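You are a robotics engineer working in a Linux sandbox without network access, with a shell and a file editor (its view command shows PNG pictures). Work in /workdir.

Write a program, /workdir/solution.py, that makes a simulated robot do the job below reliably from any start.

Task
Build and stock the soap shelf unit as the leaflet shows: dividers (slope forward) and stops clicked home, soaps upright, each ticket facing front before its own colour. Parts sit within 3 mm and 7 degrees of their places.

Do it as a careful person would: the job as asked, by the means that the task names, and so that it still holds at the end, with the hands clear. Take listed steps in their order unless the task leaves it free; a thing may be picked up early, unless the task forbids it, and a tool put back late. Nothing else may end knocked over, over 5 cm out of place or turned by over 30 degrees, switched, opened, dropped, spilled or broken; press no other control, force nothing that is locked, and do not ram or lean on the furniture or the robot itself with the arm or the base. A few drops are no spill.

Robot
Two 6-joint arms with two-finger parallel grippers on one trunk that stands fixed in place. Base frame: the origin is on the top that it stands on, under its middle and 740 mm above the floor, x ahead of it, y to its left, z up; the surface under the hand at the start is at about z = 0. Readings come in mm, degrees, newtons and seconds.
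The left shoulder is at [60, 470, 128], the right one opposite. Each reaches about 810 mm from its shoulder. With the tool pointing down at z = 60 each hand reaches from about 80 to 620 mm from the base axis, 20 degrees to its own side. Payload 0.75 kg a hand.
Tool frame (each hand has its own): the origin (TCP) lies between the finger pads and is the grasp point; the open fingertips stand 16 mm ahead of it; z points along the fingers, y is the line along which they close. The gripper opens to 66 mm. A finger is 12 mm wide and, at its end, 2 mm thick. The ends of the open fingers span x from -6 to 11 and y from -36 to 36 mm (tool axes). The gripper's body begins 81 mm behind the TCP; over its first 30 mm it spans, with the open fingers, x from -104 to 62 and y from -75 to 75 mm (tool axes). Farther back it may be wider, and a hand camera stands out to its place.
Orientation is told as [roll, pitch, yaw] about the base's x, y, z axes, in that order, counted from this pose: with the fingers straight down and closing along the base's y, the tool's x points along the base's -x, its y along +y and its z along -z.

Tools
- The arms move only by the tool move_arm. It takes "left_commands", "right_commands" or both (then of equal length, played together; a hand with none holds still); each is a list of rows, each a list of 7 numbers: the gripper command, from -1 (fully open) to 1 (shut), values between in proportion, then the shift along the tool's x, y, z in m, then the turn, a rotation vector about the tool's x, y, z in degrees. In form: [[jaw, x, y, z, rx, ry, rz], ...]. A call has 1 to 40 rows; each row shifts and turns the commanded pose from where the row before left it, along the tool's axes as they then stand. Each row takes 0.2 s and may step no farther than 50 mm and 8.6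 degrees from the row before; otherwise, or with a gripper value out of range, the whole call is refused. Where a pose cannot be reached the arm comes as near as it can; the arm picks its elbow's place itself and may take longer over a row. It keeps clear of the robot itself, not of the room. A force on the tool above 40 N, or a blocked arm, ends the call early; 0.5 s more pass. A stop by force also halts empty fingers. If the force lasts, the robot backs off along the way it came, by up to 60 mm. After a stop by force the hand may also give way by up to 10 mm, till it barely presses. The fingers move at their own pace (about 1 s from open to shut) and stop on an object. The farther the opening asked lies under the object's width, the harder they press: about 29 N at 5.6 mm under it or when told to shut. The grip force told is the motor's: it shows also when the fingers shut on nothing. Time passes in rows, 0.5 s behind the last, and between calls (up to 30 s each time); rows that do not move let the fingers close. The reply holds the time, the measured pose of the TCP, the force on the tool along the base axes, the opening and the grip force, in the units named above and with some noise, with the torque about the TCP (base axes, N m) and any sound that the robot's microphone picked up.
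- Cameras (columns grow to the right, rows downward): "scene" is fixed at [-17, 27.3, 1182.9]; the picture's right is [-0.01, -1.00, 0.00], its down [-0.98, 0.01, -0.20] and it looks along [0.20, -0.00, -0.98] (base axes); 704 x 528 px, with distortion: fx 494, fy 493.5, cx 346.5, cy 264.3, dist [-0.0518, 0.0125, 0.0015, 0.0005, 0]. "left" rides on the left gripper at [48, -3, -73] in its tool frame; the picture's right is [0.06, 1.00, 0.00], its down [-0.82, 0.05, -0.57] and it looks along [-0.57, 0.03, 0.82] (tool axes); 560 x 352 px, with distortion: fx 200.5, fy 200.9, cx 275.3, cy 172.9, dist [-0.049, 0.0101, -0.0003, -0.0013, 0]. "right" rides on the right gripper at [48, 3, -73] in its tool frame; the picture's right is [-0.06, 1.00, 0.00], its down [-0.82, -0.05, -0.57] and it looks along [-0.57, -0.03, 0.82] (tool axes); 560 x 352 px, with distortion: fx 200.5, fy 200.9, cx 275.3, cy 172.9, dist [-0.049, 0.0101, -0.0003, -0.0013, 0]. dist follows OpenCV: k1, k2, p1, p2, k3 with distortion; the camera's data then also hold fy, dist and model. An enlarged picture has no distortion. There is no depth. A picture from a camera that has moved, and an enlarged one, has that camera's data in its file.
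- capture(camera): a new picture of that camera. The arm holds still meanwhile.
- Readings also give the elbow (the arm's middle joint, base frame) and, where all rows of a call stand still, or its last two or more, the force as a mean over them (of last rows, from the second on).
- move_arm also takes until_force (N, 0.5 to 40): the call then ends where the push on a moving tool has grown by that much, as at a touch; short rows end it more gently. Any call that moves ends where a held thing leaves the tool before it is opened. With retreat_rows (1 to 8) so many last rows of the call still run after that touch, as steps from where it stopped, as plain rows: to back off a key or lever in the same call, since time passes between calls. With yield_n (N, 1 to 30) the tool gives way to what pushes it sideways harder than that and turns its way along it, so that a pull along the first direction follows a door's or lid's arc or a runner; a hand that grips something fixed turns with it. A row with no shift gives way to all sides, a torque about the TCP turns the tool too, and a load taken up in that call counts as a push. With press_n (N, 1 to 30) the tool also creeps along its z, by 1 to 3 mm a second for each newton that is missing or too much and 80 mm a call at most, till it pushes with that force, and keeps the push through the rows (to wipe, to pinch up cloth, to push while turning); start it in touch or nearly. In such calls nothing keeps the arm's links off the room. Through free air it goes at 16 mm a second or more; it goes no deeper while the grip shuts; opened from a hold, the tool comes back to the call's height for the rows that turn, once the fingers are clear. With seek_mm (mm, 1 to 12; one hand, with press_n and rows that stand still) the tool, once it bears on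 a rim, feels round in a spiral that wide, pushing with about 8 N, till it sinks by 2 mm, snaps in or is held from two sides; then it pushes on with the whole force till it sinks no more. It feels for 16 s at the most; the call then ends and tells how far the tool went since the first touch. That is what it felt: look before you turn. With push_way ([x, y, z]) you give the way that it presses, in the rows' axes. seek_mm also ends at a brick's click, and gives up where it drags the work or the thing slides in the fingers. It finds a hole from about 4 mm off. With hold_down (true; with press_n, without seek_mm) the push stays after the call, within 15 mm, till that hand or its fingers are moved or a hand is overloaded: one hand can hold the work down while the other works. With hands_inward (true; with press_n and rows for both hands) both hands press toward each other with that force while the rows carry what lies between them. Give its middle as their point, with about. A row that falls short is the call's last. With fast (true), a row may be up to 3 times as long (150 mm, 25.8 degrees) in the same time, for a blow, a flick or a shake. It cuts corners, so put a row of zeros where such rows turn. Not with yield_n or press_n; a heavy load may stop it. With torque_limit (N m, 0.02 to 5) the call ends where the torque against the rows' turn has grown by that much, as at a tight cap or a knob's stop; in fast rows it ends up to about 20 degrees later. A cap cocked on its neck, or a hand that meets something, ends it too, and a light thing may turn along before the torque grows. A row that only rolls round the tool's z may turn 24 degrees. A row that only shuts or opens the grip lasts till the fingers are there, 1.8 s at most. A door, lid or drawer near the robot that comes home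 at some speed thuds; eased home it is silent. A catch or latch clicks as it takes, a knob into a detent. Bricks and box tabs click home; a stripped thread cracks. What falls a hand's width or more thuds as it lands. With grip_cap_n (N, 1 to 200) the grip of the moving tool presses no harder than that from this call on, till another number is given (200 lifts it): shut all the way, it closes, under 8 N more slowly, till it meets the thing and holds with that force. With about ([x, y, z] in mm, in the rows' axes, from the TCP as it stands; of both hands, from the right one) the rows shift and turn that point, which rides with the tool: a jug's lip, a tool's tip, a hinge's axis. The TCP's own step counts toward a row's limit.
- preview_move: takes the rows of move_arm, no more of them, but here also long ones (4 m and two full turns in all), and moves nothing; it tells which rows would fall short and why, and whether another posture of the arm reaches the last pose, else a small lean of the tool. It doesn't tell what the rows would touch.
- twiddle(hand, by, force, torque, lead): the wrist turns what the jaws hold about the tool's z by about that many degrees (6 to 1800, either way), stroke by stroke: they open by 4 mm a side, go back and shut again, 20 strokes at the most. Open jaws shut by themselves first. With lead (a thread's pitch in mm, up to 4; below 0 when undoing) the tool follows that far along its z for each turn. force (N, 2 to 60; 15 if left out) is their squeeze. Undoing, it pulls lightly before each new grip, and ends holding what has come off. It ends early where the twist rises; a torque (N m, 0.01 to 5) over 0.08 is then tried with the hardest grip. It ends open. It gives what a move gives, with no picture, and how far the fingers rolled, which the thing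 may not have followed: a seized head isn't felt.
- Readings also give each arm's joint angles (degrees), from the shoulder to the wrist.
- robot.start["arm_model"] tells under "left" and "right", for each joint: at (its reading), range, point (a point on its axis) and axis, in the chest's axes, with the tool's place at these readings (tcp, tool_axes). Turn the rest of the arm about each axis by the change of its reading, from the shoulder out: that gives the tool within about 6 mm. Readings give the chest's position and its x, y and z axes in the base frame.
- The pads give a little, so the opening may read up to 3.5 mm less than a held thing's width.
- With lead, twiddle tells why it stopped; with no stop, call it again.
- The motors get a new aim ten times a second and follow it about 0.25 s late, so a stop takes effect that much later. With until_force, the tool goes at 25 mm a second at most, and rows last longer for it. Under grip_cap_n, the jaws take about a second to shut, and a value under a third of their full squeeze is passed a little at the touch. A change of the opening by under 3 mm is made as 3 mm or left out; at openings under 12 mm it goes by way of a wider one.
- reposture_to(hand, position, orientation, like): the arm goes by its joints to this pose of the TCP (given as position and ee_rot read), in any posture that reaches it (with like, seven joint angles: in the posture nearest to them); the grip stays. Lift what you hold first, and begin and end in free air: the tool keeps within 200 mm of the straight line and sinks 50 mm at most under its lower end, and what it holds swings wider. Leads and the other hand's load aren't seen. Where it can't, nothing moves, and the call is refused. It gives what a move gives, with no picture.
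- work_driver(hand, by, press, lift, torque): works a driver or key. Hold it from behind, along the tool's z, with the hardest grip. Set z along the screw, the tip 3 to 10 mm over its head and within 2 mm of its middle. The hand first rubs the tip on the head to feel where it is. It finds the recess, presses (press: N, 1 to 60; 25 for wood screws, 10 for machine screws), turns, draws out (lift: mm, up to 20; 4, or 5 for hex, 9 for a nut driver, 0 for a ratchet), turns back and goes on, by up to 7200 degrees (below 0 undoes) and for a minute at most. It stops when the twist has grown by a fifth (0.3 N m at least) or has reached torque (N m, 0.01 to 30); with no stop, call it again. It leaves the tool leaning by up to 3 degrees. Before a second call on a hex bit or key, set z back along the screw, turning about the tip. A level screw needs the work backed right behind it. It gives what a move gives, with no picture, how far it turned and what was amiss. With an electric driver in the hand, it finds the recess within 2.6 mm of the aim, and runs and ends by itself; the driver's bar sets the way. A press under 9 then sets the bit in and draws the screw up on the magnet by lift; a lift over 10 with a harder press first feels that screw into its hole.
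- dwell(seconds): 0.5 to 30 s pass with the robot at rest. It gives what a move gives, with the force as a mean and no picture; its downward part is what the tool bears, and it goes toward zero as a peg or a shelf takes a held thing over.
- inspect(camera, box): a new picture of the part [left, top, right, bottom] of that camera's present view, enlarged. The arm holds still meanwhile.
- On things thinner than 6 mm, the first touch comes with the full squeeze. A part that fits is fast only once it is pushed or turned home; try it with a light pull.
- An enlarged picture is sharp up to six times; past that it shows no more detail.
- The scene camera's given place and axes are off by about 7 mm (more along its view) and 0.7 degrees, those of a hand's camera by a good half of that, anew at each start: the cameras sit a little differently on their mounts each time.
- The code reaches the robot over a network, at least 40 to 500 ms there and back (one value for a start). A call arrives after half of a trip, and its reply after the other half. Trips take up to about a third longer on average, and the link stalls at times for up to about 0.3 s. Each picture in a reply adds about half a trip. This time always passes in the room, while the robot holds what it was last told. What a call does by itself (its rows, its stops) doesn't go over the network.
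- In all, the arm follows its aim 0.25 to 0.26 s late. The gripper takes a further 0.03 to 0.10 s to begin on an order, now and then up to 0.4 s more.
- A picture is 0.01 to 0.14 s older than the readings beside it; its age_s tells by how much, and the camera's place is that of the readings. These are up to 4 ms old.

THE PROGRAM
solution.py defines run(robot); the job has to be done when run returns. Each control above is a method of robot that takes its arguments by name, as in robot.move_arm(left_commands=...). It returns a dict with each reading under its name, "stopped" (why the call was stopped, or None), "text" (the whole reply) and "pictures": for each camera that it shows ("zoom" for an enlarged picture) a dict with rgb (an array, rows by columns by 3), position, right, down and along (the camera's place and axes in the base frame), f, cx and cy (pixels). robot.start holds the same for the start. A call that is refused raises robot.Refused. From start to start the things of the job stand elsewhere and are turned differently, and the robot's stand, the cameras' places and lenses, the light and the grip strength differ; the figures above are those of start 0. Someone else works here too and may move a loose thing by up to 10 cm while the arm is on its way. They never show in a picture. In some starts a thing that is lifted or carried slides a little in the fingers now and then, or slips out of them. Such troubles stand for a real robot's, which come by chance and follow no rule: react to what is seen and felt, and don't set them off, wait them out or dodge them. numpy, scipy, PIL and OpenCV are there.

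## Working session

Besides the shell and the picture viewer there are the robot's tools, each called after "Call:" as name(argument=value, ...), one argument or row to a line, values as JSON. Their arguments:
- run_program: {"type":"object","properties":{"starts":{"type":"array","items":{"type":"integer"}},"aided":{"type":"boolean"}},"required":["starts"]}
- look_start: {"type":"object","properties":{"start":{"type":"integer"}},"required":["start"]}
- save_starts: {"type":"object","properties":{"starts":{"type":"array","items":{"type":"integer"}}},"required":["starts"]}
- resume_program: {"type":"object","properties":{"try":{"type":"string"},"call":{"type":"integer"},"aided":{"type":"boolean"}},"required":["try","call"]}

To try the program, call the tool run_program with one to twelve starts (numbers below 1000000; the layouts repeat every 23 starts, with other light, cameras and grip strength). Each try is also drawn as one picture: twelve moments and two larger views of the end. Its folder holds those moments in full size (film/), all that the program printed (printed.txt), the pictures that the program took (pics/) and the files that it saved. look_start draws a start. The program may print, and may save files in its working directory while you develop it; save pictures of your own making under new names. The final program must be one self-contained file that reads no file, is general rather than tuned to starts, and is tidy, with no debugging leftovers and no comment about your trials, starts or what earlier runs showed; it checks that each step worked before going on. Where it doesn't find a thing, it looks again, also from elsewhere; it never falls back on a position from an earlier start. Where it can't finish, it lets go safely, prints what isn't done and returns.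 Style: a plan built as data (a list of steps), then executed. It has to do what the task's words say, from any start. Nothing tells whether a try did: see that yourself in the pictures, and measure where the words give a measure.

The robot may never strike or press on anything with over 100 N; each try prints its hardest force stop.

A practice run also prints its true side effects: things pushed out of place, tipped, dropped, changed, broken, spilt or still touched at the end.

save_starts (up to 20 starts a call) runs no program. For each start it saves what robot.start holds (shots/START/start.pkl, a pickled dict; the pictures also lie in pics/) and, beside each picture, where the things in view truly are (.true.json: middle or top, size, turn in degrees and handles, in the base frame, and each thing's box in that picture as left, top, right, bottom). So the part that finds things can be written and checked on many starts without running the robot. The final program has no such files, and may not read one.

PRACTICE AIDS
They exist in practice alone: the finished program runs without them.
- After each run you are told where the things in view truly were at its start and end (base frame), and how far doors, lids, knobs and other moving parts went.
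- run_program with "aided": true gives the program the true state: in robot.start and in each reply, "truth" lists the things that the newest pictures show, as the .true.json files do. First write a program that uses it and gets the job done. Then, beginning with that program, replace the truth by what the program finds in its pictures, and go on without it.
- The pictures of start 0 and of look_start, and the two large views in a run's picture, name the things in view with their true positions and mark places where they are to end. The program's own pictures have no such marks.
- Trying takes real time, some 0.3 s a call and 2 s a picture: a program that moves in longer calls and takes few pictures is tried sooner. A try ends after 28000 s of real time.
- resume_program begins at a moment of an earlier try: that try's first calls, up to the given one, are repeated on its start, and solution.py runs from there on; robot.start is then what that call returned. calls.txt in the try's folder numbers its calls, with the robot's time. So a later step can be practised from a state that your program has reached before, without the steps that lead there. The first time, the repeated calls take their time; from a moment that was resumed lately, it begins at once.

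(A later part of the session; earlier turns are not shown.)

```bash
cd /workdir && wc -l src/* && cat src/k_job.py
```

```text
  125 src/a_geometry.py
  106 src/b_picture.py
  212 src/c_models.py
  158 src/d_fitting.py
  142 src/e_survey.py
  100 src/f_finding.py
  214 src/g_arm.py
  282 src/h_room.py
  186 src/i_planning.py
  264 src/j_handling.py
  190 src/k_job.py
 1979 total
# ---------------------------------------------------------------- the job

@dataclass(frozen=True, eq=False)
class Step:
    """One part of the leaflet: its name, its shape and its place in the base."""
    name: str
    shape: Shape
    place: Place


AROUND_SLOT = ((0, 0), (0, 0), (0, 2), (0, -2), (1.5, 0), (-1.5, 0), (0, 4), (0, -4), (0, 0))
AROUND_LANE = ((0, 0), (-1.5, 0), (-1.5, 2), (-1.5, -2), (-3.5, 0), (1.5, 0))
INTO_FRONT_ROW = ((6, 68), (5, 59), (5, 40), (4, 15), (0, 1.2))
INTO_BACK_ROW = ((14, 70), (-2.2, 60), (-2.2, 42), (-1, 22), (0, 1.2))
FRONT_SOAP_X, BACK_SOAP_X = -12.0, 16.7


def slot(x, y, yaw, start):
    return Place("base", flat(x, y, yaw, SLOT_FLOOR), ((0, start), (0, 18), (0, 2.5)), AROUND_SLOT)


def shelf(x, y, way):
    return Place("base", flat(x, y, 0, DECK), way, AROUND_LANE)


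# The slots fill from the right, so that a free one is left in which a part can change hands.
# The middle soaps come last, so that only they have to be gripped between neighbours.
FROM_RIGHT = list(zip(COLOURS, LANES))[::-1]
MIDDLE_LAST = sorted(FROM_RIGHT, key=lambda lane: lane[1] == 0)
PLAN = [
    *(Step(f"divider {n} from the right", DIVIDER, slot(DIVIDER_X, y, 90, 36)) for n, y in enumerate(DIVIDER_YS[::-1], 1)),
    *(Step(f"front stop of the {colour} lane", FRONT_STOP, slot(FRONT_STOP_X, y, 0, 60)) for colour, y in FROM_RIGHT),
    *(Step(f"back stop of the {colour} lane", BACK_STOP, slot(BACK_STOP_X, y, 0, 70)) for colour, y in FROM_RIGHT),
    *(Step(f"{colour} ticket", TICKETS[colour], slot(TICKET_X, y, 0, 36)) for colour, y in FROM_RIGHT),
    *(Step(f"front {colour} soap", SOAPS[colour], shelf(FRONT_SOAP_X, y, INTO_FRONT_ROW)) for colour, y in MIDDLE_LAST),
    *(Step(f"back {colour} soap", SOAPS[colour], shelf(BACK_SOAP_X, y, INTO_BACK_ROW)) for colour, y in MIDDLE_LAST),
]

RACK_SLOTS = [(part.shape.kind, Place("rack", part.pose, ((0, 68), (0, 17), (0, 2)), AROUND_SLOT)) for part in racked_parts()]
SLOTS = [(step.shape.kind, step.place) for step in PLAN] + RACK_SLOTS


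class Job:
    """Works through the plan. After any trouble it takes stock of the bench before it tries again."""

    ATTEMPTS = 10
    AIMED, ACCEPTED, ALLOWED = 1.9, 2.7, 3.0

    def __init__(self, robot):
        self.room = Room(robot)
        self.planner = Planner(self.room)
        self.handler = Handler(self.room, self.planner)
        self.trouble = self.carry = None

    def attempt(self, action, *arguments):
        """Whether an action went through without trouble."""
        try:
            if self.trouble:
                self.recover()
            self.trouble = None
            action(*arguments)
        except Trouble as trouble:
            self.trouble = trouble
        return not self.trouble

    def persist(self, action):
        if not any(self.attempt(action) for _ in range(3)):
            raise self.trouble

    def find_fixtures(self):
        for name in FIXTURES:
            if not any(self.room.find_fixture(camera, name) for camera in self.handler.cameras()):
                raise Trouble(f"the {name} was not found")

    def prepare(self):
        self.find_fixtures()
        for side in ("right", "left"):
            self.handler.calibrate(self.room.arms[side])
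        self.handler.park()
        self.room.find_soaps("scene")

    def free_hands(self):
        """Make sure of what the hands hold, and open those that hold nothing."""
        for arm in self.room.arms.values():
            if arm.load:
                arm.set_jaw(0)
                with contextlib.suppress(Trouble):
                    self.handler.check_grip(arm)
            if arm.load is None and arm.opening == 0:
                arm.set_jaw(arm.width + 12)

    def recover(self):
        """Draw back, look at the whole bench anew, and look for the part if one was lost."""
        self.free_hands()
        self.find_fixtures()
        self.handler.park()
        self.room.find_soaps("scene")
        if self.carry and self.carry[0].part not in self.room.parts:
            self.handler.seek(*self.carry)
        self.carry = None

    def done(self, step, tolerance):
        part = self.room.occupant(step.place.holder, step.place.pose)
        return part is not None and part.home and distance(part.pose, step.place.pose) < tolerance

    def parts_for(self, step):
        """The parts that could go to a step's place. One that is in the base already comes first."""
        if step.shape.kind != "soap":
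            self.room.find_soaps("scene")
        else:
            for camera in self.handler.cameras():
                self.room.find_soaps(camera)
                if self.room.spares(step.shape) or self.room.occupant(step.place.holder, step.place.pose):
                    break
        spares, standing = self.room.spares(step.shape), self.room.occupant(step.place.holder, step.place.pose)
        if not (spares or standing):
            raise Trouble(f"no {step.shape.kind} was found")
        return [standing] if standing else [part for part in spares if part.holder == "base"] or spares

    def choose_hop(self, step):
        halts = [place for kind, place in SLOTS
                 if kind == step.shape.kind and place is not step.place and not self.room.occupant(place.holder, place.pose)]
        for arm in self.room.arms.values():
            if arm.load and (hop := self.planner.onward_hop(arm, step.place, halts)):
                return hop
            if arm.load:
                self.handler.lay_down(arm)
        return self.planner.next_hop(self.parts_for(step), step.place, halts)

    def advance(self, step):
        """Make one carry toward a step."""
        hop = self.choose_hop(step)
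        self.carry = hop, [(hop.place.holder, hop.goal), (hop.part.holder, hop.part.pose)]
        try:
            if hop.part.holder != hop.side:
                self.handler.take(hop)
            Placing(self.handler, hop, hop.place is step.place).carry_out()
        except Trouble:
            self.planner.mishaps.update([(hop.part, hop.side), (hop.side, hop.grip), (hop.part, spot_of(hop.place))])
            raise
        self.carry = None

    def carry_out(self, step, tolerance):
        """Work at a step until its part is home, asking a little less with each carry."""
        for number in range(self.ATTEMPTS):
            if self.done(step, min(tolerance + 0.2 * max(number - 1, 0), self.ACCEPTED)):
                return
            self.attempt(self.advance, step)
        if not self.done(step, self.ALLOWED):
            raise Trouble(f"{step.name}: {self.trouble or 'it does not stay in its place'}")

    def review(self):
        """Measure all the soaps once more, in case one was pushed by the next."""
        base = self.room.frame_of("base")
        arm = self.room.arms["left" if base[1, 3] > 30 else "right"]
        self.handler.travel(arm, tool_at(base[:3, 3] + (-10, 0, 135)))
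        base, picture = self.room.look(arm.side, "base")
        for part in self.room.parts:
            if part.shape.kind == "soap" and part.holder == "base":
                fit = self.room.fit_resting(arm.side, picture, part, base @ part.pose, 1, rise=0.3)
                if fit.share > 0.6:
                    part.pose = slid_on_level(part.pose, inverse(base) @ fit.pose, part.shape.middle)

    def finish(self):
        """Put down what is still held, and take the hands clear."""
        self.free_hands()
        self.handler.park()
        for arm in self.room.arms.values():
            if arm.load:
                self.handler.lay_down(arm)
        self.handler.park()


def run(robot):
    job = Job(robot)
    try:
        job.persist(job.prepare)
        for step in PLAN:
            job.carry_out(step, job.AIMED)
        job.persist(job.review)
        for step in PLAN:
            job.carry_out(step, job.ACCEPTED)
    except Trouble as trouble:
        print(f"Stopped early: {trouble}.")
    for _ in range(3):
        with contextlib.suppress(Trouble):
            job.finish()
            break
    undone = [step.name for step in PLAN if not job.done(step, job.ALLOWED)]
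    print(f"Not done: {', '.join(undone)}." if undone else "The unit is built and stocked.")
```

```bash
cd /workdir && cat src/j_handling.py
```

```text
# ---------------------------------------------------------------- taking and putting

ANY_PLAY, PLAY_ALONG = (1.5, 4.0, 2.5), (4.0, 0.4, 0.4)


def squared(held, width_axis):
    """A held part's frame in the tool, with the faces that the fingers press on set true between them."""
    across = held[:3, width_axis] * np.sign(held[1, width_axis])
    true = twist(np.r_[0, 0, 0, np.degrees(np.cross(across, (0, 1, 0)))])
    held = frame(PINCH) @ true @ frame(-PINCH) @ held
    return shifted(held, (0, -held[1, 3], 0))


class Handler:
    """Moves the hands about and picks parts up, looking before each grip."""

    VIEWS = ((0, 70, 140, -80, 10), (-20, 80, 125, 0, 0), (-30, 70, 125, -45, 20))
    LOOKOUTS = (("right", 130, -60), ("right", 130, -280), ("right", 300, -400), ("right", 300, -170), ("left", 290, 40), ("left", 110, 170))
    AT_GRIP = (0.9, 0.9, 1.6, 1.3, 1.3, 0.8)

    def __init__(self, room, planner):
        self.room, self.planner = room, planner

    def park(self):
        for arm in self.room.arms.values():
            arm.park()

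    def travel(self, arm, goal):
        for other in self.room.arms.values():
            if other is not arm or not arm.aim_known:
                other.park()
        arm.follow(self.planner.route(arm, goal))

    def cameras(self):
        """Cameras to search with in turn: the scene camera over the clear bench, then both from each lookout of a hand."""
        self.park()
        yield "scene"
        for side, x, y in self.LOOKOUTS:
            self.travel(self.room.arms[side], tool_at((x, y, 230)))
            yield from (side, "scene")

    def calibrate(self, arm):
        """Learn how an arm and its camera truly stand from a few views of the base."""
        for number, (x, y, z, yaw, tilt) in enumerate(self.VIEWS):
            self.travel(arm, tool_at(self.room.frame_of("base")[:3, 3] + (x, y * arm.outward, z), yaw * arm.outward, tilt))
            if number == 0:
                self.room.first_look(arm.side)
            else:
                self.room.look(arm.side, "base")

    def locate(self, arm, part, doubt):
        """A resting part's frame as the hand's camera sees it; a soap may be off by some mm of doubt."""
        holder, picture = self.room.look(arm.side, part.holder)
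        if part.shape.kind != "soap":
            return holder @ part.pose
        fit = self.room.fit_resting(arm.side, picture, part, holder @ part.pose, doubt)
        if not self.room.shows(arm.side, picture, part, fit):
            self.room.lose(part)
            raise Trouble("a soap is not where it was")
        part.pose = slid_on_level(part.pose, inverse(holder) @ fit.pose, part.shape.middle)
        return raised(holder @ part.pose, (fit.pose - holder @ part.pose)[2, 3])

    def seek(self, hop, haunts):
        """Look whether a lost part stands in one of the fixtures' places between which it was carried."""
        arm, part = self.room.arms[hop.side], hop.part
        for name, pose in haunts:
            if name in FIXTURES and not self.room.occupant(name, pose):
                part.holder, part.pose, part.home = name, pose, False
                self.travel(arm, raised(self.room.pose_of(part) @ hop.grip.tool, hop.grip.depth + 40))
                holder, picture = self.room.look(arm.side, name)
                slack = (4, 4, 4) if part.shape.kind == "soap" else (0.5, 2, 1)
                fit = self.room.fit_resting(arm.side, picture, part, holder @ pose, *slack)
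                if self.room.shows(arm.side, picture, part, fit):
                    part.pose = inverse(holder) @ fit.pose if part.shape.kind == "soap" else pose
                    self.room.parts.append(part)
                    return

    def lay_down(self, arm):
        """Lower a part that cannot be stood anywhere onto the table, as it hangs, and let go of it."""
        part, obstacles = arm.load, self.room.obstacles()
        corners = apply(self.room.pose_of(part), part.shape.solids[0].corners)
        lowest = np.r_[corners[:, :2].mean(0), corners[:, 2].min() - 1]
        tools = [shifted(arm.tool, np.r_[spot, 0] - lowest) for spot in self.planner.free_spots(part)]
        if not tools:
            raise Trouble("the table has no free spot")
        tool = min(tools, key=lambda tool: posture_cost(arm, tool, 40, False) + crowding_cost(obstacles, tool, WIDEST))
        self.travel(arm, raised(tool, 40))
        with contextlib.suppress(Trouble):
            arm.go(tool, step=5, free=False)
        arm.rest()
        arm.set_jaw(arm.width + 12)
        self.room.lose(part)
        arm.go(raised(arm.tool, 60), free=False)

    def take(self, hop):
        arm, part, grip = self.room.arms[hop.side], hop.part, hop.grip
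        above = grip.depth + 12
        arm.opening = grip.approach
        self.travel(arm, raised(self.room.pose_of(part) @ grip.tool, above + 16))
        tool = self.locate(arm, part, 6 if part.holder == "table" else 2) @ grip.tool
        arm.go(raised(tool, above))
        tool = self.locate(arm, part, 2.5) @ grip.tool
        arm.settle(raised(tool, above), (1.5, 1.5, 3, 1.5, 1.5, 1.5))
        arm.go(tool, step=8)
        pose = self.locate(arm, part, 1)
        arm.settle(pose @ grip.tool, self.AT_GRIP)
        if part.holder in FIXTURES:
            self.room.survey.loosen(part.holder, *((1.5, 0.5) if part.holder == "rack" else (0.3, 0.15)))
        self.shut_on(arm, part, grip, pose)
        arm.go(raised(arm.tool, 8), raised(arm.tool, 18), step=6, free=False)
        self.check_grip(arm)

    def shut_on(self, arm, part, grip, pose):
        """Grip a part that stands at a frame in the room."""
        arm.rest()
        before = arm.tool
        arm.set_jaw(0, grip_cap_n=grip.newtons)
        if not grip.holds(arm.width):
            self.room.lose(part)
            raise Trouble(f"the fingers missed a {part.shape.kind}")
        part.holder, part.home, arm.load, arm.grip = arm.side, False, part, grip
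        part.pose = squared(inverse(between(before, arm.tool, 0.5)) @ pose, int(grip.width == part.shape.length))

    def check_grip(self, arm):
        """Make sure that the part is still held."""
        part = arm.load
        if not arm.grip.holds(arm.width):
            self.room.lose(part)
            raise Trouble(f"a {part.shape.kind} slipped out")

    def check_seat(self, arm, wide, play=ANY_PLAY):
        """See how the part sits in the fingers, and tell whether that is plainly as it was.
        If it has swivelled far, the carry has to be planned anew."""
        part, mount = arm.load, self.room.survey.mount(arm.side)
        picture = self.room.zoom(arm.side, wide, apply(inverse(mount) @ part.pose, part.shape.solids[0].corners), 22)
        fit, has_slid = self.room.fit_held(arm.side, picture, part.pose, play)
        if fit.proof > 0.5:
            part.pose = fit.pose
        elif part.shape.kind == "soap":
            swivelled = {angle: frame(PINCH, turn(1, angle)) @ frame(-PINCH) @ part.pose for angle in range(-72, 73, 4)}
            scores = {angle: self.room.agreement(arm.side, wide, part, arm.tool @ held) for angle, held in swivelled.items()}
            if max(scores.values()) > scores[0] + 0.08:
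                part.pose = self.room.fit_held(arm.side, wide, swivelled[max(scores, key=scores.get)], play)[0].pose
        if np.linalg.norm(untwist(arm.grip.tool @ part.pose)[3:]) > 10:
            arm.grip = replace(arm.grip, tool=inverse(part.pose))
            raise Trouble(f"a {part.shape.kind} has swivelled in the fingers")
        return fit.proof > 0.5 and not has_slid


class Placing:
    """One go at standing a held part in a place."""

    PUSHES = (12, 18, 24, 29, 34)
    AT_GATE = (1.1, 1.1, 2.5, 1.0, 1.0, 0.7)
    AT_REST = (1.0, 0.8, 1.6, 1.5, 1.5, 1.5)

    def __init__(self, handler, hop, final):
        self.handler, self.room, self.final = handler, handler.room, final
        self.arm, self.part, self.place = self.room.arms[hop.side], hop.part, hop.place
        self.goal, self.about = hop.goal, flat(0, 0, 180 * hop.half_turns)
        self.holder, self.offset = self.room.frame_of(hop.place.holder), (0, 0)

    def tool(self, x, z):
        """The tool's frame with the part at a point of its way."""
        return self.holder @ self.place.pose @ flat(*self.offset) @ frame((x, 0, z)) @ self.about @ inverse(self.part.pose)

    def height(self):
        return -self.arm.miss(self.tool(0, 0))[2]

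    def look(self):
        self.handler.check_grip(self.arm)
        self.holder, picture = self.room.look(self.arm.side, self.place.holder)
        return picture

    def feel_to(self, x, z):
        """Make a move that something may hold up."""
        with contextlib.suppress(Trouble):
            self.arm.go(self.tool(x, z), step=5, free=False)
        if not self.arm.clicked:
            self.handler.check_grip(self.arm)

    def sits_still(self):
        """Whether a new look gives no reason to doubt how the part sits in the fingers."""
        picture = self.look()
        return not self.room.sees_foot(self.arm.side, picture) or self.handler.check_seat(self.arm, picture)

    def regrip(self):
        """The camera sees a held plate only on edge. So stand it on its foot beside the slot and grip it anew:
        then just its place along the foot is left to be seen."""
        arm, part = self.arm, self.part
        top = FIXTURES[self.place.holder].corners[:, 2].max() - self.place.pose[2, 3]
        self.offset = (-8 if part.shape is BACK_STOP else 8, 0)
        arm.go(self.tool(*self.place.way[1]))
        self.feel_to(0, top - 1)
        arm.push(5)
        arm.rest()
        standing = slid_on_level(self.tool(0, top) @ part.pose, self.room.pose_of(part), (0, 0, 0))
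        arm.set_jaw(arm.grip.release)
        with contextlib.suppress(Trouble):
            arm.go(standing @ arm.grip.tool, free=False)
        self.handler.shut_on(arm, part, arm.grip, standing)
        self.handler.check_seat(arm, self.look(), PLAY_ALONG)
        self.feel_to(*self.place.way[1])

    def seat_plate(self):
        """Enter the slot; a plate that has to click is pushed, harder each time, until it does."""
        arm, click = self.arm, self.final and self.part.shape.clicks
        self.feel_to(*self.place.way[-1])
        if self.height() > 3.5 or self.final:
            arm.push(5)
        for newtons in self.PUSHES if click else ():
            if arm.clicked or not -4 < self.height() < 5.5:
                break
            arm.push(newtons)
        entered = self.height() < 3.5
        arm.rest()
        return arm.clicked or (entered and not click)

    def lower_soap(self):
        """Go down stage by stage, as long as nothing holds the soap up."""
        for x, z in self.place.way[2:]:
            self.feel_to(x, z)
            self.look()
            if self.height() > z + 4.5:
                return False
        self.offset = (0, 0)
        self.arm.settle(self.tool(*self.place.way[-1]), self.AT_REST, free=False)
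        self.arm.rest()
        return self.height() < 6

    def lead_in(self):
        start, gate = self.place.way[:2]
        soap = self.part.shape.kind == "soap"
        self.handler.travel(self.arm, self.tool(*start))
        self.arm.clicked = False
        for number, offset in enumerate(self.place.offsets):
            steady = self.sits_still()
            self.arm.go(self.tool(*start), self.tool(*gate))
            steady &= self.sits_still()
            if not soap and (not steady or number % 3 == 2):
                self.regrip()
            self.offset = offset
            self.arm.settle(self.tool(*gate), self.AT_GATE)
            if self.lower_soap() if soap else self.seat_plate():
                return
            self.feel_to(*gate)
            self.arm.go(self.tool(*start))
        raise Trouble(f"a {self.part.shape.kind} does not go into its place")

    def carry_out(self):
        """Stand the part in its place and let go. Unless it has clicked, see that it stays there."""
        arm, part = self.arm, self.part
        self.lead_in()
        arm.set_jaw(arm.grip.release)
        part.holder, part.pose, part.home, arm.load = self.place.holder, self.goal, arm.clicked or self.final, None
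        if part.holder in FIXTURES:
            self.room.survey.loosen(part.holder, 0.3, 0.15)
        tool = arm.tool
        arm.go(raised(tool, 14), raised(tool, arm.grip.depth + 22), step=8, free=False)
        if part.shape.kind == "soap":
            self.handler.locate(arm, part, 2)
        elif part.home and not arm.clicked:
            holder, picture = self.room.look(arm.side, part.holder)
            part.home = self.room.fit_resting(arm.side, picture, part, holder @ part.pose, 0.3, 0.5, 0.5).proof > 0.5
```

```bash
cd /workdir && cat src/h_room.py src/g_arm.py
```

```text
# ---------------------------------------------------------------- what stands where

@dataclass(eq=False)
class Part:
    """A part with its holder (a fixture, a hand or the table) and its frame in the holder's."""
    shape: Shape
    holder: str
    pose: np.ndarray
    home: bool = False

    @property
    def upright(self):
        return self.pose[2, 2] > 0.9

    def is_near(self, pose):
        """Whether a frame in the holder's is about the part's own, or that turned by half."""
        middles = apply(self.pose, self.shape.middle) - apply(pose, self.shape.middle)
        return np.linalg.norm(middles) < 12 and np.abs(np.diag(self.pose[:3, :3].T @ pose[:3, :3])).min() > 0.9


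FIXTURES = {"base": BASE, "rack": RACK}
HOLDERS = ("base", "rack", "table")
HERE = np.eye(4)
BACKDROP = (block((-900, 900), (-900, 900), (300, 350), "table", edges=False), HERE)


def racked_parts():
    rows = [(DIVIDER, x, 0.0) for x in RACK_DIVIDER_XS]
    rows += [(shape, x, y) for shape, x in ((FRONT_STOP, RACK_FRONT_STOP_X), (BACK_STOP, RACK_BACK_STOP_X)) for y in LANES]
    rows += [(TICKETS[colour], 0.0, y) for colour, y in zip(("orange", "green", "pink"), LANES)]
    return [Part(shape, "rack", flat(x, y, 0, RACK_FLOOR)) for shape, x, y in rows]


def keep_outs(base, rack):
    """Room left to the other kit beside the rack, the leaflet behind the base, the camera's pole and the arms' feet."""
    def space(xs, ys, zs):
        return block(xs, ys, zs, "table", spacing=1e3)

    foot = max(190.0, apply(inverse(base) @ rack, RACK.corners)[:, 0].max() + 15)
    leaflet = wedge("table", (90, (foot + 54, foot + 250), (-230, 230)), (260, (foot + 156, foot + 250), (-230, 230)), spacing=1e3)
    return [(space((-50, 330), (112, 250), (0, 94)), rack), (space((-50, 330), (138, 700), (0, 122)), rack), (leaflet, base),
            (space((-25, 25), (-25, 25), (0, 1200)), HERE), (space((-45, 45), (-45, 45), (0, 25)), HERE)] + [
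            (space((-100, 115), (y - 55, y + 55), (0, 160)), HERE) for y in (-470, 470)]


class Room:
    """The robot's picture of the bench, kept up to date from its cameras."""

    def __init__(self, robot):
        self.robot = robot
        self.survey = Survey(robot.start)
        self.arms = {side: Arm(robot, self.survey, side) for side in SIDES}
        self.parts = racked_parts()
        self.surroundings = []

    def frame_of(self, holder):
        if holder in self.arms:
            return self.arms[holder].tool
        return self.survey.fixture(holder) if holder in FIXTURES else HERE

    def pose_of(self, part):
        return self.frame_of(part.holder) @ part.pose

    def occupant(self, holder, pose):
        return next((part for part in self.parts if part.holder == holder and distance(part.pose, pose) < 12), None)

    def spares(self, shape):
        """The parts of a shape that stand somewhere and are not yet home."""
        return [part for part in self.parts if part.shape is shape and part.holder in HOLDERS and not part.home]

    def lose(self, part):
        """Forget where a part is."""
        if part.holder in self.arms:
            self.arms[part.holder].load = None
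        self.parts.remove(part)

    def bodies_on(self, holder, without=None):
        """A holder's own body and its parts, in the holder's frame."""
        own = [(FIXTURES[holder], HERE)] if holder in FIXTURES else []
        return own + [body for part in self.parts if part.holder == holder and part is not without
                      for body in placed(part.shape, part.pose)]

    def bodies(self, holders=HOLDERS, without=None):
        return [body for holder in holders if holder in self.survey.fixtures or holder not in FIXTURES
                for body in moved(self.frame_of(holder), self.bodies_on(holder, without))]

    def obstacles(self, without=None):
        return Obstacles([(TABLE, HERE)] + self.bodies(without=without) + self.surroundings)

    def hand_screens(self, camera, without=None):
        """The fingers and what they hold, in their own camera's frame."""
        if camera not in self.arms:
            return []
        bodies = fingers(self.arms[camera].width) + self.bodies_on(camera, without)
        return moved(inverse(self.survey.mount(camera)), bodies)

    def capture(self, camera):
        picture = Picture(self.robot.capture(camera=camera)["pictures"][camera])
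        if camera in self.arms:
            self.arms[camera].q = self.survey.stance(camera, picture)[0]
        return picture

    def zoom(self, camera, picture, points, margin=6):
        """An enlarged picture of the points (camera's frame) of a wide one."""
        pixels = picture.project(points)
        low = np.clip(pixels.min(0) - margin, 0, picture.size - 24)
        high = np.clip(pixels.max(0) + margin, low + 24, picture.size)
        return Picture(self.robot.inspect(camera=camera, box=[int(v) for v in (*low, *high)])["pictures"]["zoom"])

    def zoom_on(self, camera, wide, solid, pose, margin):
        return self.zoom(camera, wide, apply(inverse(self.survey.camera(camera, wide)) @ pose, solid.corners), margin)

    def fit_fixture(self, camera, picture, name, near=None):
        """Fit a fixture with its parts, beginning where it is expected or at a frame in the room."""
        guess, doubt = self.survey.predict(camera, picture, name)
        others = self.bodies([holder for holder in HOLDERS if holder != name])
        scenery = [(TABLE, HERE)] + moved(inverse(self.frame_of(name)), others)
        start = None if near is None else inverse(self.survey.camera(camera, picture)) @ near
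        return fit_edges(picture, guess, 4 * doubt, self.bodies_on(name), scenery, self.hand_screens(camera),
                         reaches_for(picture, guess, doubt), start)

    def fit_part(self, camera, picture, part, doubt, pose=None):
        """Fit one part, expected at a frame in the room; the fit's frame is given in the room, too."""
        pose, view = self.pose_of(part) if pose is None else pose, self.survey.camera(camera, picture)
        scenery = moved(inverse(self.pose_of(part)), [(TABLE, HERE)] + self.bodies(without=part))
        guess = inverse(view) @ pose
        fit = fit_edges(picture, guess, doubt, placed(part.shape, HERE), scenery, self.hand_screens(camera, part))
        return replace(fit, pose=view @ fit.pose)

    def fit_resting(self, camera, picture, part, pose, shift, rise=1.2, lean=0.15):
        """Fit a part that may have shifted and turned on what it rests on, from a frame in the room."""
        level = inverse(pose) @ frame(apply(pose, part.shape.middle))
        return self.fit_part(camera, picture, part, carried(spread((shift, shift, rise), (lean, lean, shift)), level), pose)

    def agreement(self, camera, picture, part, pose):
        """How well a coloured part, at a frame in the room, accounts for its colour thereabouts (0 to 1)."""
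        seen, colour = inverse(self.survey.camera(camera, picture)), part.shape.material
        corners = picture.project(apply(seen @ pose, part.shape.solids[0].corners))
        margin = 0.2 * np.ptp(corners, axis=0).max()
        low, high = np.maximum(corners.min(0) - margin, 0), np.minimum(corners.max(0) + margin, picture.size - 1)
        pixels = np.stack(np.meshgrid(*np.linspace(low, high, 48).T), -1).reshape(-1, 2)
        rays, like = unit(picture.rays(pixels)), picture.sample(pixels, picture.likeness[colour])
        own, tones = cast(rays, placed(part.shape, seen @ pose))
        other, beyond = cast(rays, moved(seen, self.bodies(without=part)) + self.hand_screens(camera, part))
        inside = (own < other) & (tones // 2 == TONE_INDEX[colour] // 2)
        outside = ~inside & ((own < other) | ~np.isin(beyond // 2 * 2, [TONE_INDEX[name] for name in (colour, "wood", "unsure")]))
        return np.sum(like * inside) / (inside.sum() + np.sum(like * outside) + 20) * np.all(high > low)

    def shows(self, camera, picture, part, fit):
        """Whether a part's fit is good enough to say that it is there."""
        return fit.share > 0.4 and (part.shape.kind != "soap" or self.agreement(camera, picture, part, fit.pose) > 0.6)

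    def sees_foot(self, side, picture):
        """Whether nothing hides the foot of the part in a hand from its camera."""
        part, seen = self.arms[side].load, inverse(self.survey.camera(side, picture))
        corners = part.shape.solids[0].corners
        foot = apply(inverse(self.survey.mount(side)) @ part.pose, corners[corners[:, 2] < 1])
        return np.all(cast(unit(foot), moved(seen, self.bodies()))[0] > np.linalg.norm(foot, axis=1))

    def fit_held(self, side, picture, held, play):
        """Fit the part in a hand, with its frames given in the tool, and tell whether it has moved between the pads.
        The play is how far it may have: along its foot, up or down, and in degrees."""
        arm, mount = self.arms[side], self.survey.mount(side)
        part, view, up = arm.load, self.survey.camera(side, picture), arm.tool[2, :3]
        pinch = inverse(held) @ frame(PINCH, turn(1, math.degrees(math.atan2(up[0], up[2]))))
        scenery = moved(inverse(view @ inverse(mount) @ held), [(TABLE, HERE)] + self.bodies())
        screens = moved(inverse(mount), fingers(arm.width, FINGER if part.shape.kind == "soap" else FINGER_SEEN[:1]))

        def fit_within(guess, doubt):
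            return fit_edges(picture, guess, carried(doubt, pinch), placed(part.shape, HERE), scenery, screens)

        pose = fit_within(inverse(mount) @ held, spread((0.05, 0.7, 0.05), (0.3, 0.05, 0.6))).pose
        kept, slid = (fit_within(pose, spread((play[0], 0.15, play[1]), (0.1, play[2], 0.1)) * scale) for scale in (0.03, 1))
        has_slid = slid.proof > max(kept.proof + 0.2, 0.55)
        fit = slid if has_slid else kept
        return replace(fit, pose=mount @ fit.pose), has_slid

    def fit_fingers(self, side, wide):
        """Learn how the camera sits on the hand from the fingertips."""
        model, mount = fingers(self.arms[side].width, FINGER_SEEN), self.survey.mount(side)
        tips = np.concatenate([apply(pose, solid.corners[solid.corners[:, 2] > 0]) for solid, pose in model])
        picture = self.zoom(side, wide, apply(inverse(mount), tips), 40)
        guess, doubt = self.survey.predict(side, picture, "fingers")
        fits = [fit_edges(picture, guess, doubt, model, [BACKDROP], [], (24, 16, 10, 6, 4, 3, 2, 2), guess @ frame((x, y, 0)))
                for x, y in ((0, 0), (4, 0), (-4, 0), (0, 4), (0, -4))]
        fit = max(fits, key=lambda fit: fit.seen)
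        if fit.share > 0.6:
            self.survey.add(side, picture, "fingers", fit)
        return fit

    def look(self, side, name):
        """The frame of a fixture (or the table) as this hand's camera sees it now, and the picture."""
        picture = self.capture(side)
        if name not in FIXTURES:
            return HERE, picture
        fit = self.fit_fixture(side, picture, name)
        if fit.share < 0.33:
            raise Trouble(f"the {name} is not where it was")
        self.survey.add(side, picture, name, fit)
        return self.survey.camera(side, picture) @ fit.pose, picture

    def first_look(self, side):
        """Find the base in the picture of a hand camera that is still far off; its lanes look alike."""
        picture = self.capture(side)
        self.fit_fingers(side, picture)
        base = self.survey.fixture("base")
        _, match = find_base(picture, inverse(base) @ self.survey.camera(side, picture), Grid((-140, -180), (140, 180), 2),
                             np.arange(-12, 13, 2), 70, self.hand_screens(side))
        fits = [self.fit_fixture(side, picture, "base", base @ match @ flat(0, y)) for y in LANES]
        fit = max(fits, key=lambda fit: fit.share * fit.seen ** 0.25)
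        if fit.share < 0.55:
            raise Trouble(f"the {side} hand's camera does not find the base")
        self.survey.add(side, picture, "base", fit)

    def confirm_fixture(self, camera, wide, name, pose=None):
        """Whether a closer look shows a fixture where it is thought to be, or else about at a new frame."""
        state = self.survey.state()
        if pose is None:
            self.survey.loosen(name, 2.0, 0.5)
        else:
            self.survey.set_fixture(name, pose)
        picture = self.zoom_on(camera, wide, FIXTURES[name], self.frame_of(name), 14)
        fit = self.fit_fixture(camera, picture, name)
        if fit.share > 0.4:
            self.survey.add(camera, picture, name, fit)
        else:
            self.survey.restore(state)
        return fit.share > 0.4

    def find_fixture(self, camera, name):
        """Whether a new picture shows a fixture: where it was, where its pattern is, or not far from where it was."""
        wide, known = self.capture(camera), name in self.survey.fixtures
        view = self.survey.camera(camera, wide)
        if not (known and self.confirm_fixture(camera, wide, name)):
            _, pose = (find_base(wide, view, BENCH, np.arange(-20, 21, 2), screens=self.hand_screens(camera))
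                       if name == "base" else find_rack(wide, view))
            if not any(self.confirm_fixture(camera, wide, name, each) for each in [pose] + known * [self.frame_of(name)]):
                return False
        if self.survey.fixtures == set(FIXTURES):
            self.surroundings = keep_outs(self.frame_of("base"), self.frame_of("rack"))
        return True

    def open_table(self, camera, picture):
        """The pixels in which loose things can be on the table."""
        view, (width, height) = self.survey.camera(camera, picture), picture.size
        rays = picture.rays(np.dstack(np.meshgrid(np.arange(0.0, width, 4), np.arange(0.0, height, 4)))) @ view[:3, :3].T
        points = view[:3, 3] + rays * ((40 - view[2, 3]) / np.minimum(rays[..., 2:], -1e-3))
        free = (np.abs(points[..., 0] - 260) < 340) & (points[..., 1] > -680)
        free &= apply(inverse(self.frame_of("rack")), points)[..., 1] < 100
        free = cv2.resize(free.astype(np.float32), (width, height))
        for solid, pose in self.bodies((*FIXTURES, *SIDES)):
            if apply(inverse(view) @ pose, solid.corners)[:, 2].min() > 20:
                free *= 1 - filled(outline(picture, inverse(view) @ pose, solid), picture.size)
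        return free

    def soap_among(self, camera, wide, shape, guesses):
        """The soap that a closer look shows at one of some frames, if any. One that stands is likelier."""
        picture, best = self.zoom_on(camera, wide, shape.solids[0], guesses[0], 50) if camera == "scene" else wide, (0.9, None)
        for guess in guesses:
            part = Part(shape, "table", guess)
            fit = self.fit_resting(camera, picture, part, guess, 8, rise=3)
            part.pose = slid_on_level(guess, fit.pose, shape.middle)
            score = self.agreement(camera, picture, part, fit.pose) + fit.share / 2 + 0.05 * part.upright
            best = max(best, (score, part), key=lambda scored: scored[0])
        return best[1]

    def find_soaps(self, camera):
        """Bring the soaps on the table up to date from a new picture."""
        wide = self.capture(camera)
        view, free = self.survey.camera(camera, wide), self.open_table(camera, wide)
        for colour, shape in SOAPS.items():
            unseen, new = [part for part in self.parts if part.shape is shape and part.holder == "table"], []
            for guesses in soap_patches(wide, view, wide.likeness[colour] * free, shape):
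                same = [part for part in unseen if any(map(part.is_near, guesses))]
                if same:
                    unseen.remove(same[0])
                else:
                    new.append(self.soap_among(camera, wide, shape, guesses))
            for part in filter(None, new):
                if sum(other.shape is shape for other in self.parts) >= 2 and unseen:
                    self.parts.remove(unseen.pop(int(np.argmin([distance(part.pose, other.pose) for other in unseen]))))
                self.parts.append(part)
# ---------------------------------------------------------------- moving one arm

WIDEST = 66.0
UP = np.array([0.0, 0.0, 1.0])


class Trouble(Exception):
    """Something did not come out as planned."""


def tool_at(position, yaw=0.0, tilt=0.0):
    """A tool frame pointing down; a tilt leans the wrist toward the hand camera's side."""
    return frame(position, turn(2, yaw) @ turn(1, -tilt) @ DOWN)


def raised(t, height):
    return shifted(t, height * UP)


class Arm:
    """One arm, led ahead of its wanted joint angles by as much as friction holds each joint back."""

    # Each joint's lead in degrees: for its way, for its way times its load, for its load, and a constant.
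    LEADS = np.array([[0.14, 0, 0, 0], [0.6, 0.05, -0.15, -0.25], [0.42, 0, -0.08, 0],
                      [0.15, 0, -0.55, 0], [0.2, 0.05, -0.5, 0], [0.23, 0, 0, 0]])
    LEAD_SPREAD = np.array([[0.03, 0, 0, 0.03], [0.12, 0.02, 0.03, 0.15], [0.07, 0.01, 0.03, 0.15],
                            [0.03, 0.05, 0.15, 0.04], [0.04, 0.08, 0.15, 0.05], [0.04, 0, 0, 0.04]])
    LEAD_DRIFT = np.array([0.02, 0.06, 0.06, 0.02, 0.04, 0.02])
    SCATTER = np.array([0.1, 0.17, 0.17, 0.12, 0.15, 0.15])
    STIFFNESS = np.array([0.75, 4.2, 5.8, 1.3, 1.3, 0.18])
    CHOICES = [np.flatnonzero([number >> joint & 1 for joint in range(6)]) for number in range(1, 64)]
    LONGEST = 598.0

    def __init__(self, robot, survey, side):
        self.robot, self.survey, self.side = robot, survey, side
        self.shoulder = survey.shoulders[side]
        self.outward = 1 if side == "left" else -1
        self.read(robot.start)
        self.aim, self.opening = self.q.copy(), WIDEST
        self.leads, self.lead_doubt = self.LEADS.copy(), np.array([np.diag(row ** 2) for row in self.LEAD_SPREAD])
        self.load = self.grip = None
        self.parked = self.aim_known = self.clicked = False

    def read(self, reply):
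        self.reply = reply
        self.width = reply[self.side + "_gripper_width"]
        self.q = joints_for(self.shoulder, tool_reading(reply, self.side))

    @property
    def tool(self):
        return self.survey.tool(self.side, self.q)

    @property
    def point(self):
        """The point of the tool that matters: the foot of what it holds, or else the pads."""
        return PINCH if self.load is None else self.load.pose[:3, 3]

    def span(self, tool):
        return np.linalg.norm(tool[:3, 3] - HAND * tool[:3, 2] - self.shoulder)

    def joints(self, tool):
        """Joint readings for a tool frame, leaned outward about the point as far as the arm's length asks."""
        pivot = frame(apply(tool, self.point))
        axis = unit(np.cross(pivot[:3, 3] - self.shoulder, UP))
        low, high, leaned = 0.0, 70.0, tool
        for _ in range(12 if self.span(tool) > self.LONGEST else 0):
            lean = (low + high) / 2
            leaned = pivot @ twist(np.r_[0, 0, 0, lean * axis]) @ inverse(pivot) @ tool
            low, high = (lean, high) if self.span(leaned) > self.LONGEST else (low, lean)
        return self.survey.joints(self.side, leaned)

    def lead_terms(self, q, way):
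        load, way = gravity_torques(self.shoulder, q), np.broadcast_to(way, 6)
        return np.stack([way, way * np.abs(load), load, np.ones(6)], 1)

    def led(self, q, way):
        """The command under which the joints arrive at q, each moving its way (-1 to 1)."""
        return q + np.sum(self.leads * self.lead_terms(q, way), 1)

    def learn_leads(self, q, way):
        """Improve the leads from how far the joints came to rest off q."""
        self.lead_doubt[:, 3, 3] += self.LEAD_DRIFT ** 2
        for joint, terms in enumerate(self.lead_terms(q, way)):
            if way[joint]:
                doubt = self.lead_doubt[joint]
                gain = doubt @ terms / (terms @ doubt @ terms + 0.2 ** 2)
                self.leads[joint] += gain * np.clip(q[joint] - self.q[joint], -0.7, 0.7)
                doubt -= np.outer(gain, terms @ doubt)

    def line(self, tools, step, start=None):
        """Joint angles along the straight ways through some tool frames."""
        path, start = [], self.tool if start is None else start
        for tool in tools:
            count = int(np.linalg.norm(tool[:3, 3] - start[:3, 3]) / step) + 1
            path += [self.joints(between(start, tool, (i + 1) / count)) for i in range(count)]
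            start = tool
        return path

    def rows(self, aims):
        """The rows that take the command through these joint angles."""
        rows, last = [], self.aim
        for aim in aims:
            for count in itertools.count(1):
                tools = [chain(self.shoulder, last + (aim - last) * i / count)[0] for i in range(count + 1)]
                steps = np.array([untwist(inverse(a) @ b) for a, b in zip(tools, tools[1:])])
                if np.linalg.norm(steps[:, :3], axis=1).max() < 40 and np.linalg.norm(steps[:, 3:], axis=1).max() < 8.4:
                    break
            jaw = 1 - 2 * self.opening / WIDEST
            rows += [[jaw, *(step[:3] / 1000).tolist(), *step[3:].tolist()] for step in steps]
            last = aim
        return rows

    def command(self, aims, **options):
        """Send the command through these joint angles; False if the robot cut the move short."""
        rows, self.parked = self.rows(aims), False
        for first in range(0, len(rows), 40):
            try:
                self.read(self.robot.move_arm(**{self.side + "_commands": rows[first:first + 40]}, **options))
            except self.robot.Refused as refusal:
                self.aim, self.aim_known = self.q.copy(), False
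                raise Trouble(f"a move was refused: {refusal}") from refusal
            heard = str(self.reply.get("heard", ""))
            self.clicked = "snap" in heard or (self.clicked and "pop" not in heard)
            if self.reply["stopped"] or "out of reach" in self.reply["text"]:
                self.aim, self.aim_known = self.q.copy(), False
                self.lead_doubt[:, 3, 3] += (5 * self.LEAD_DRIFT) ** 2
                return False
        self.aim = aims[-1]
        return True

    def follow(self, path, free=True):
        """Move through joint angles. In free air, learn the leads from where the joints come to rest."""
        aims, last, way = [], self.q, np.zeros(6)
        for q in path:
            moving = np.abs(q - last) > 0.02
            turned = np.where(moving, np.sign(q - last), way)
            if np.any((turned != way)[1:3]):
                aims.append(self.led(last, 0.8 * turned + 0.2 * way))
            last, way = q, turned
            aims.append(self.led(q, way))
        if not self.command(aims + aims[-1:] * (2 if np.abs(last - self.q).max() > 12 else 0)):
            raise Trouble(f"the {self.side} arm was stopped: {self.reply['stopped'] or 'out of reach'}")
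        if free:
            self.learn_leads(last, way)

    def go(self, *tools, step=10.0, free=True):
        self.follow(self.line(tools, step), free)

    def miss(self, tool):
        """Shift of the point and turn, in the robot's axes, still wanting to a tool frame."""
        now = self.tool
        turned = Rotation.from_matrix(tool[:3, :3] @ now[:3, :3].T).as_rotvec(degrees=True)
        return np.r_[apply(tool, self.point) - apply(now, self.point), turned]

    def slopes(self):
        """Shift of the point and turn of the tool for a degree of each joint."""
        tool, points, axes = chain(self.shoulder, self.survey.true_joints(self.side, self.q))
        return np.vstack([np.radians(np.cross(axes, apply(tool, self.point) - points)).T, axes.T])

    def correction(self, tool, slack):
        """The small move of as few joints as pays, toward a tool frame."""
        slopes, miss, best = self.slopes() / slack[:, None], self.miss(tool) / slack, (np.inf, None)
        for joints in self.CHOICES:
            step = np.zeros(6)
            step[joints] = np.linalg.lstsq(slopes[:, joints], miss, rcond=None)[0]
            cost = np.sum((slopes @ step - miss) ** 2) + np.sum((slopes[:, joints] * self.SCATTER[joints]) ** 2)
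            if cost < best[0]:
                best = (cost, step)
        return self.q + best[1]

    def settle(self, tool, slack, free=True):
        """Correct until the tool is at a frame, within a slack for each shift and turn that grows with each try."""
        slack = np.array(slack, float)
        for attempt in range(10):
            if np.all(np.abs(self.miss(tool)) < slack * (1 + 0.15 * attempt)):
                break
            self.follow([self.correction(tool, slack)], free)

    def push(self, newtons):
        """Bear straight down on what the point rests on."""
        torques = -newtons * np.degrees(self.slopes()[2]) / 1000
        self.command([self.led(self.q, np.clip(torques, -1, 1)) + torques / self.STIFFNESS] * 2)

    def rest(self):
        """Take the lead out of the command, so that the arm stays where it is without pressing."""
        self.command([self.led(self.q, 0)])

    def set_jaw(self, opening, **options):
        """Work the fingers until they stand still."""
        self.opening = float(np.clip(opening, 0, WIDEST))
        for _ in range(4):
            width = self.width
            self.command([self.aim] * 2, **options)
            if abs(self.width - width) < 0.4 or abs(self.width - opening) < 0.6:
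                break

    def pin_aim(self):
        """Rows are steps from a command that is not told, so give the command once outright."""
        tool = chain(self.shoulder, self.aim)[0]
        angles = Rotation.from_matrix(tool[:3, :3] @ DOWN).as_euler("xyz", degrees=True)
        with contextlib.suppress(self.robot.Refused):
            self.read(self.robot.reposture_to(hand=self.side, position=tool[:3, 3].tolist(), orientation=angles.tolist()))
            self.leads[:, 3] = self.LEADS[:, 3]
        self.aim_known = True

    def park(self):
        """Draw the hand up and in, then swing it out to its own side."""
        if not self.parked:
            rest = joints_for(self.shoulder, tool_at((300, 520 * self.outward, 260), 10 * self.outward))
            lift = self.line([raised(self.tool, max(0.0, 150 - apply(self.tool, self.point)[2]))], 25)
            self.follow(lift + [np.r_[lift[-1][0], rest[1:5], lift[-1][5]], rest], self.aim_known)
            self.parked = True
        if not self.aim_known:
            self.pin_aim()
```

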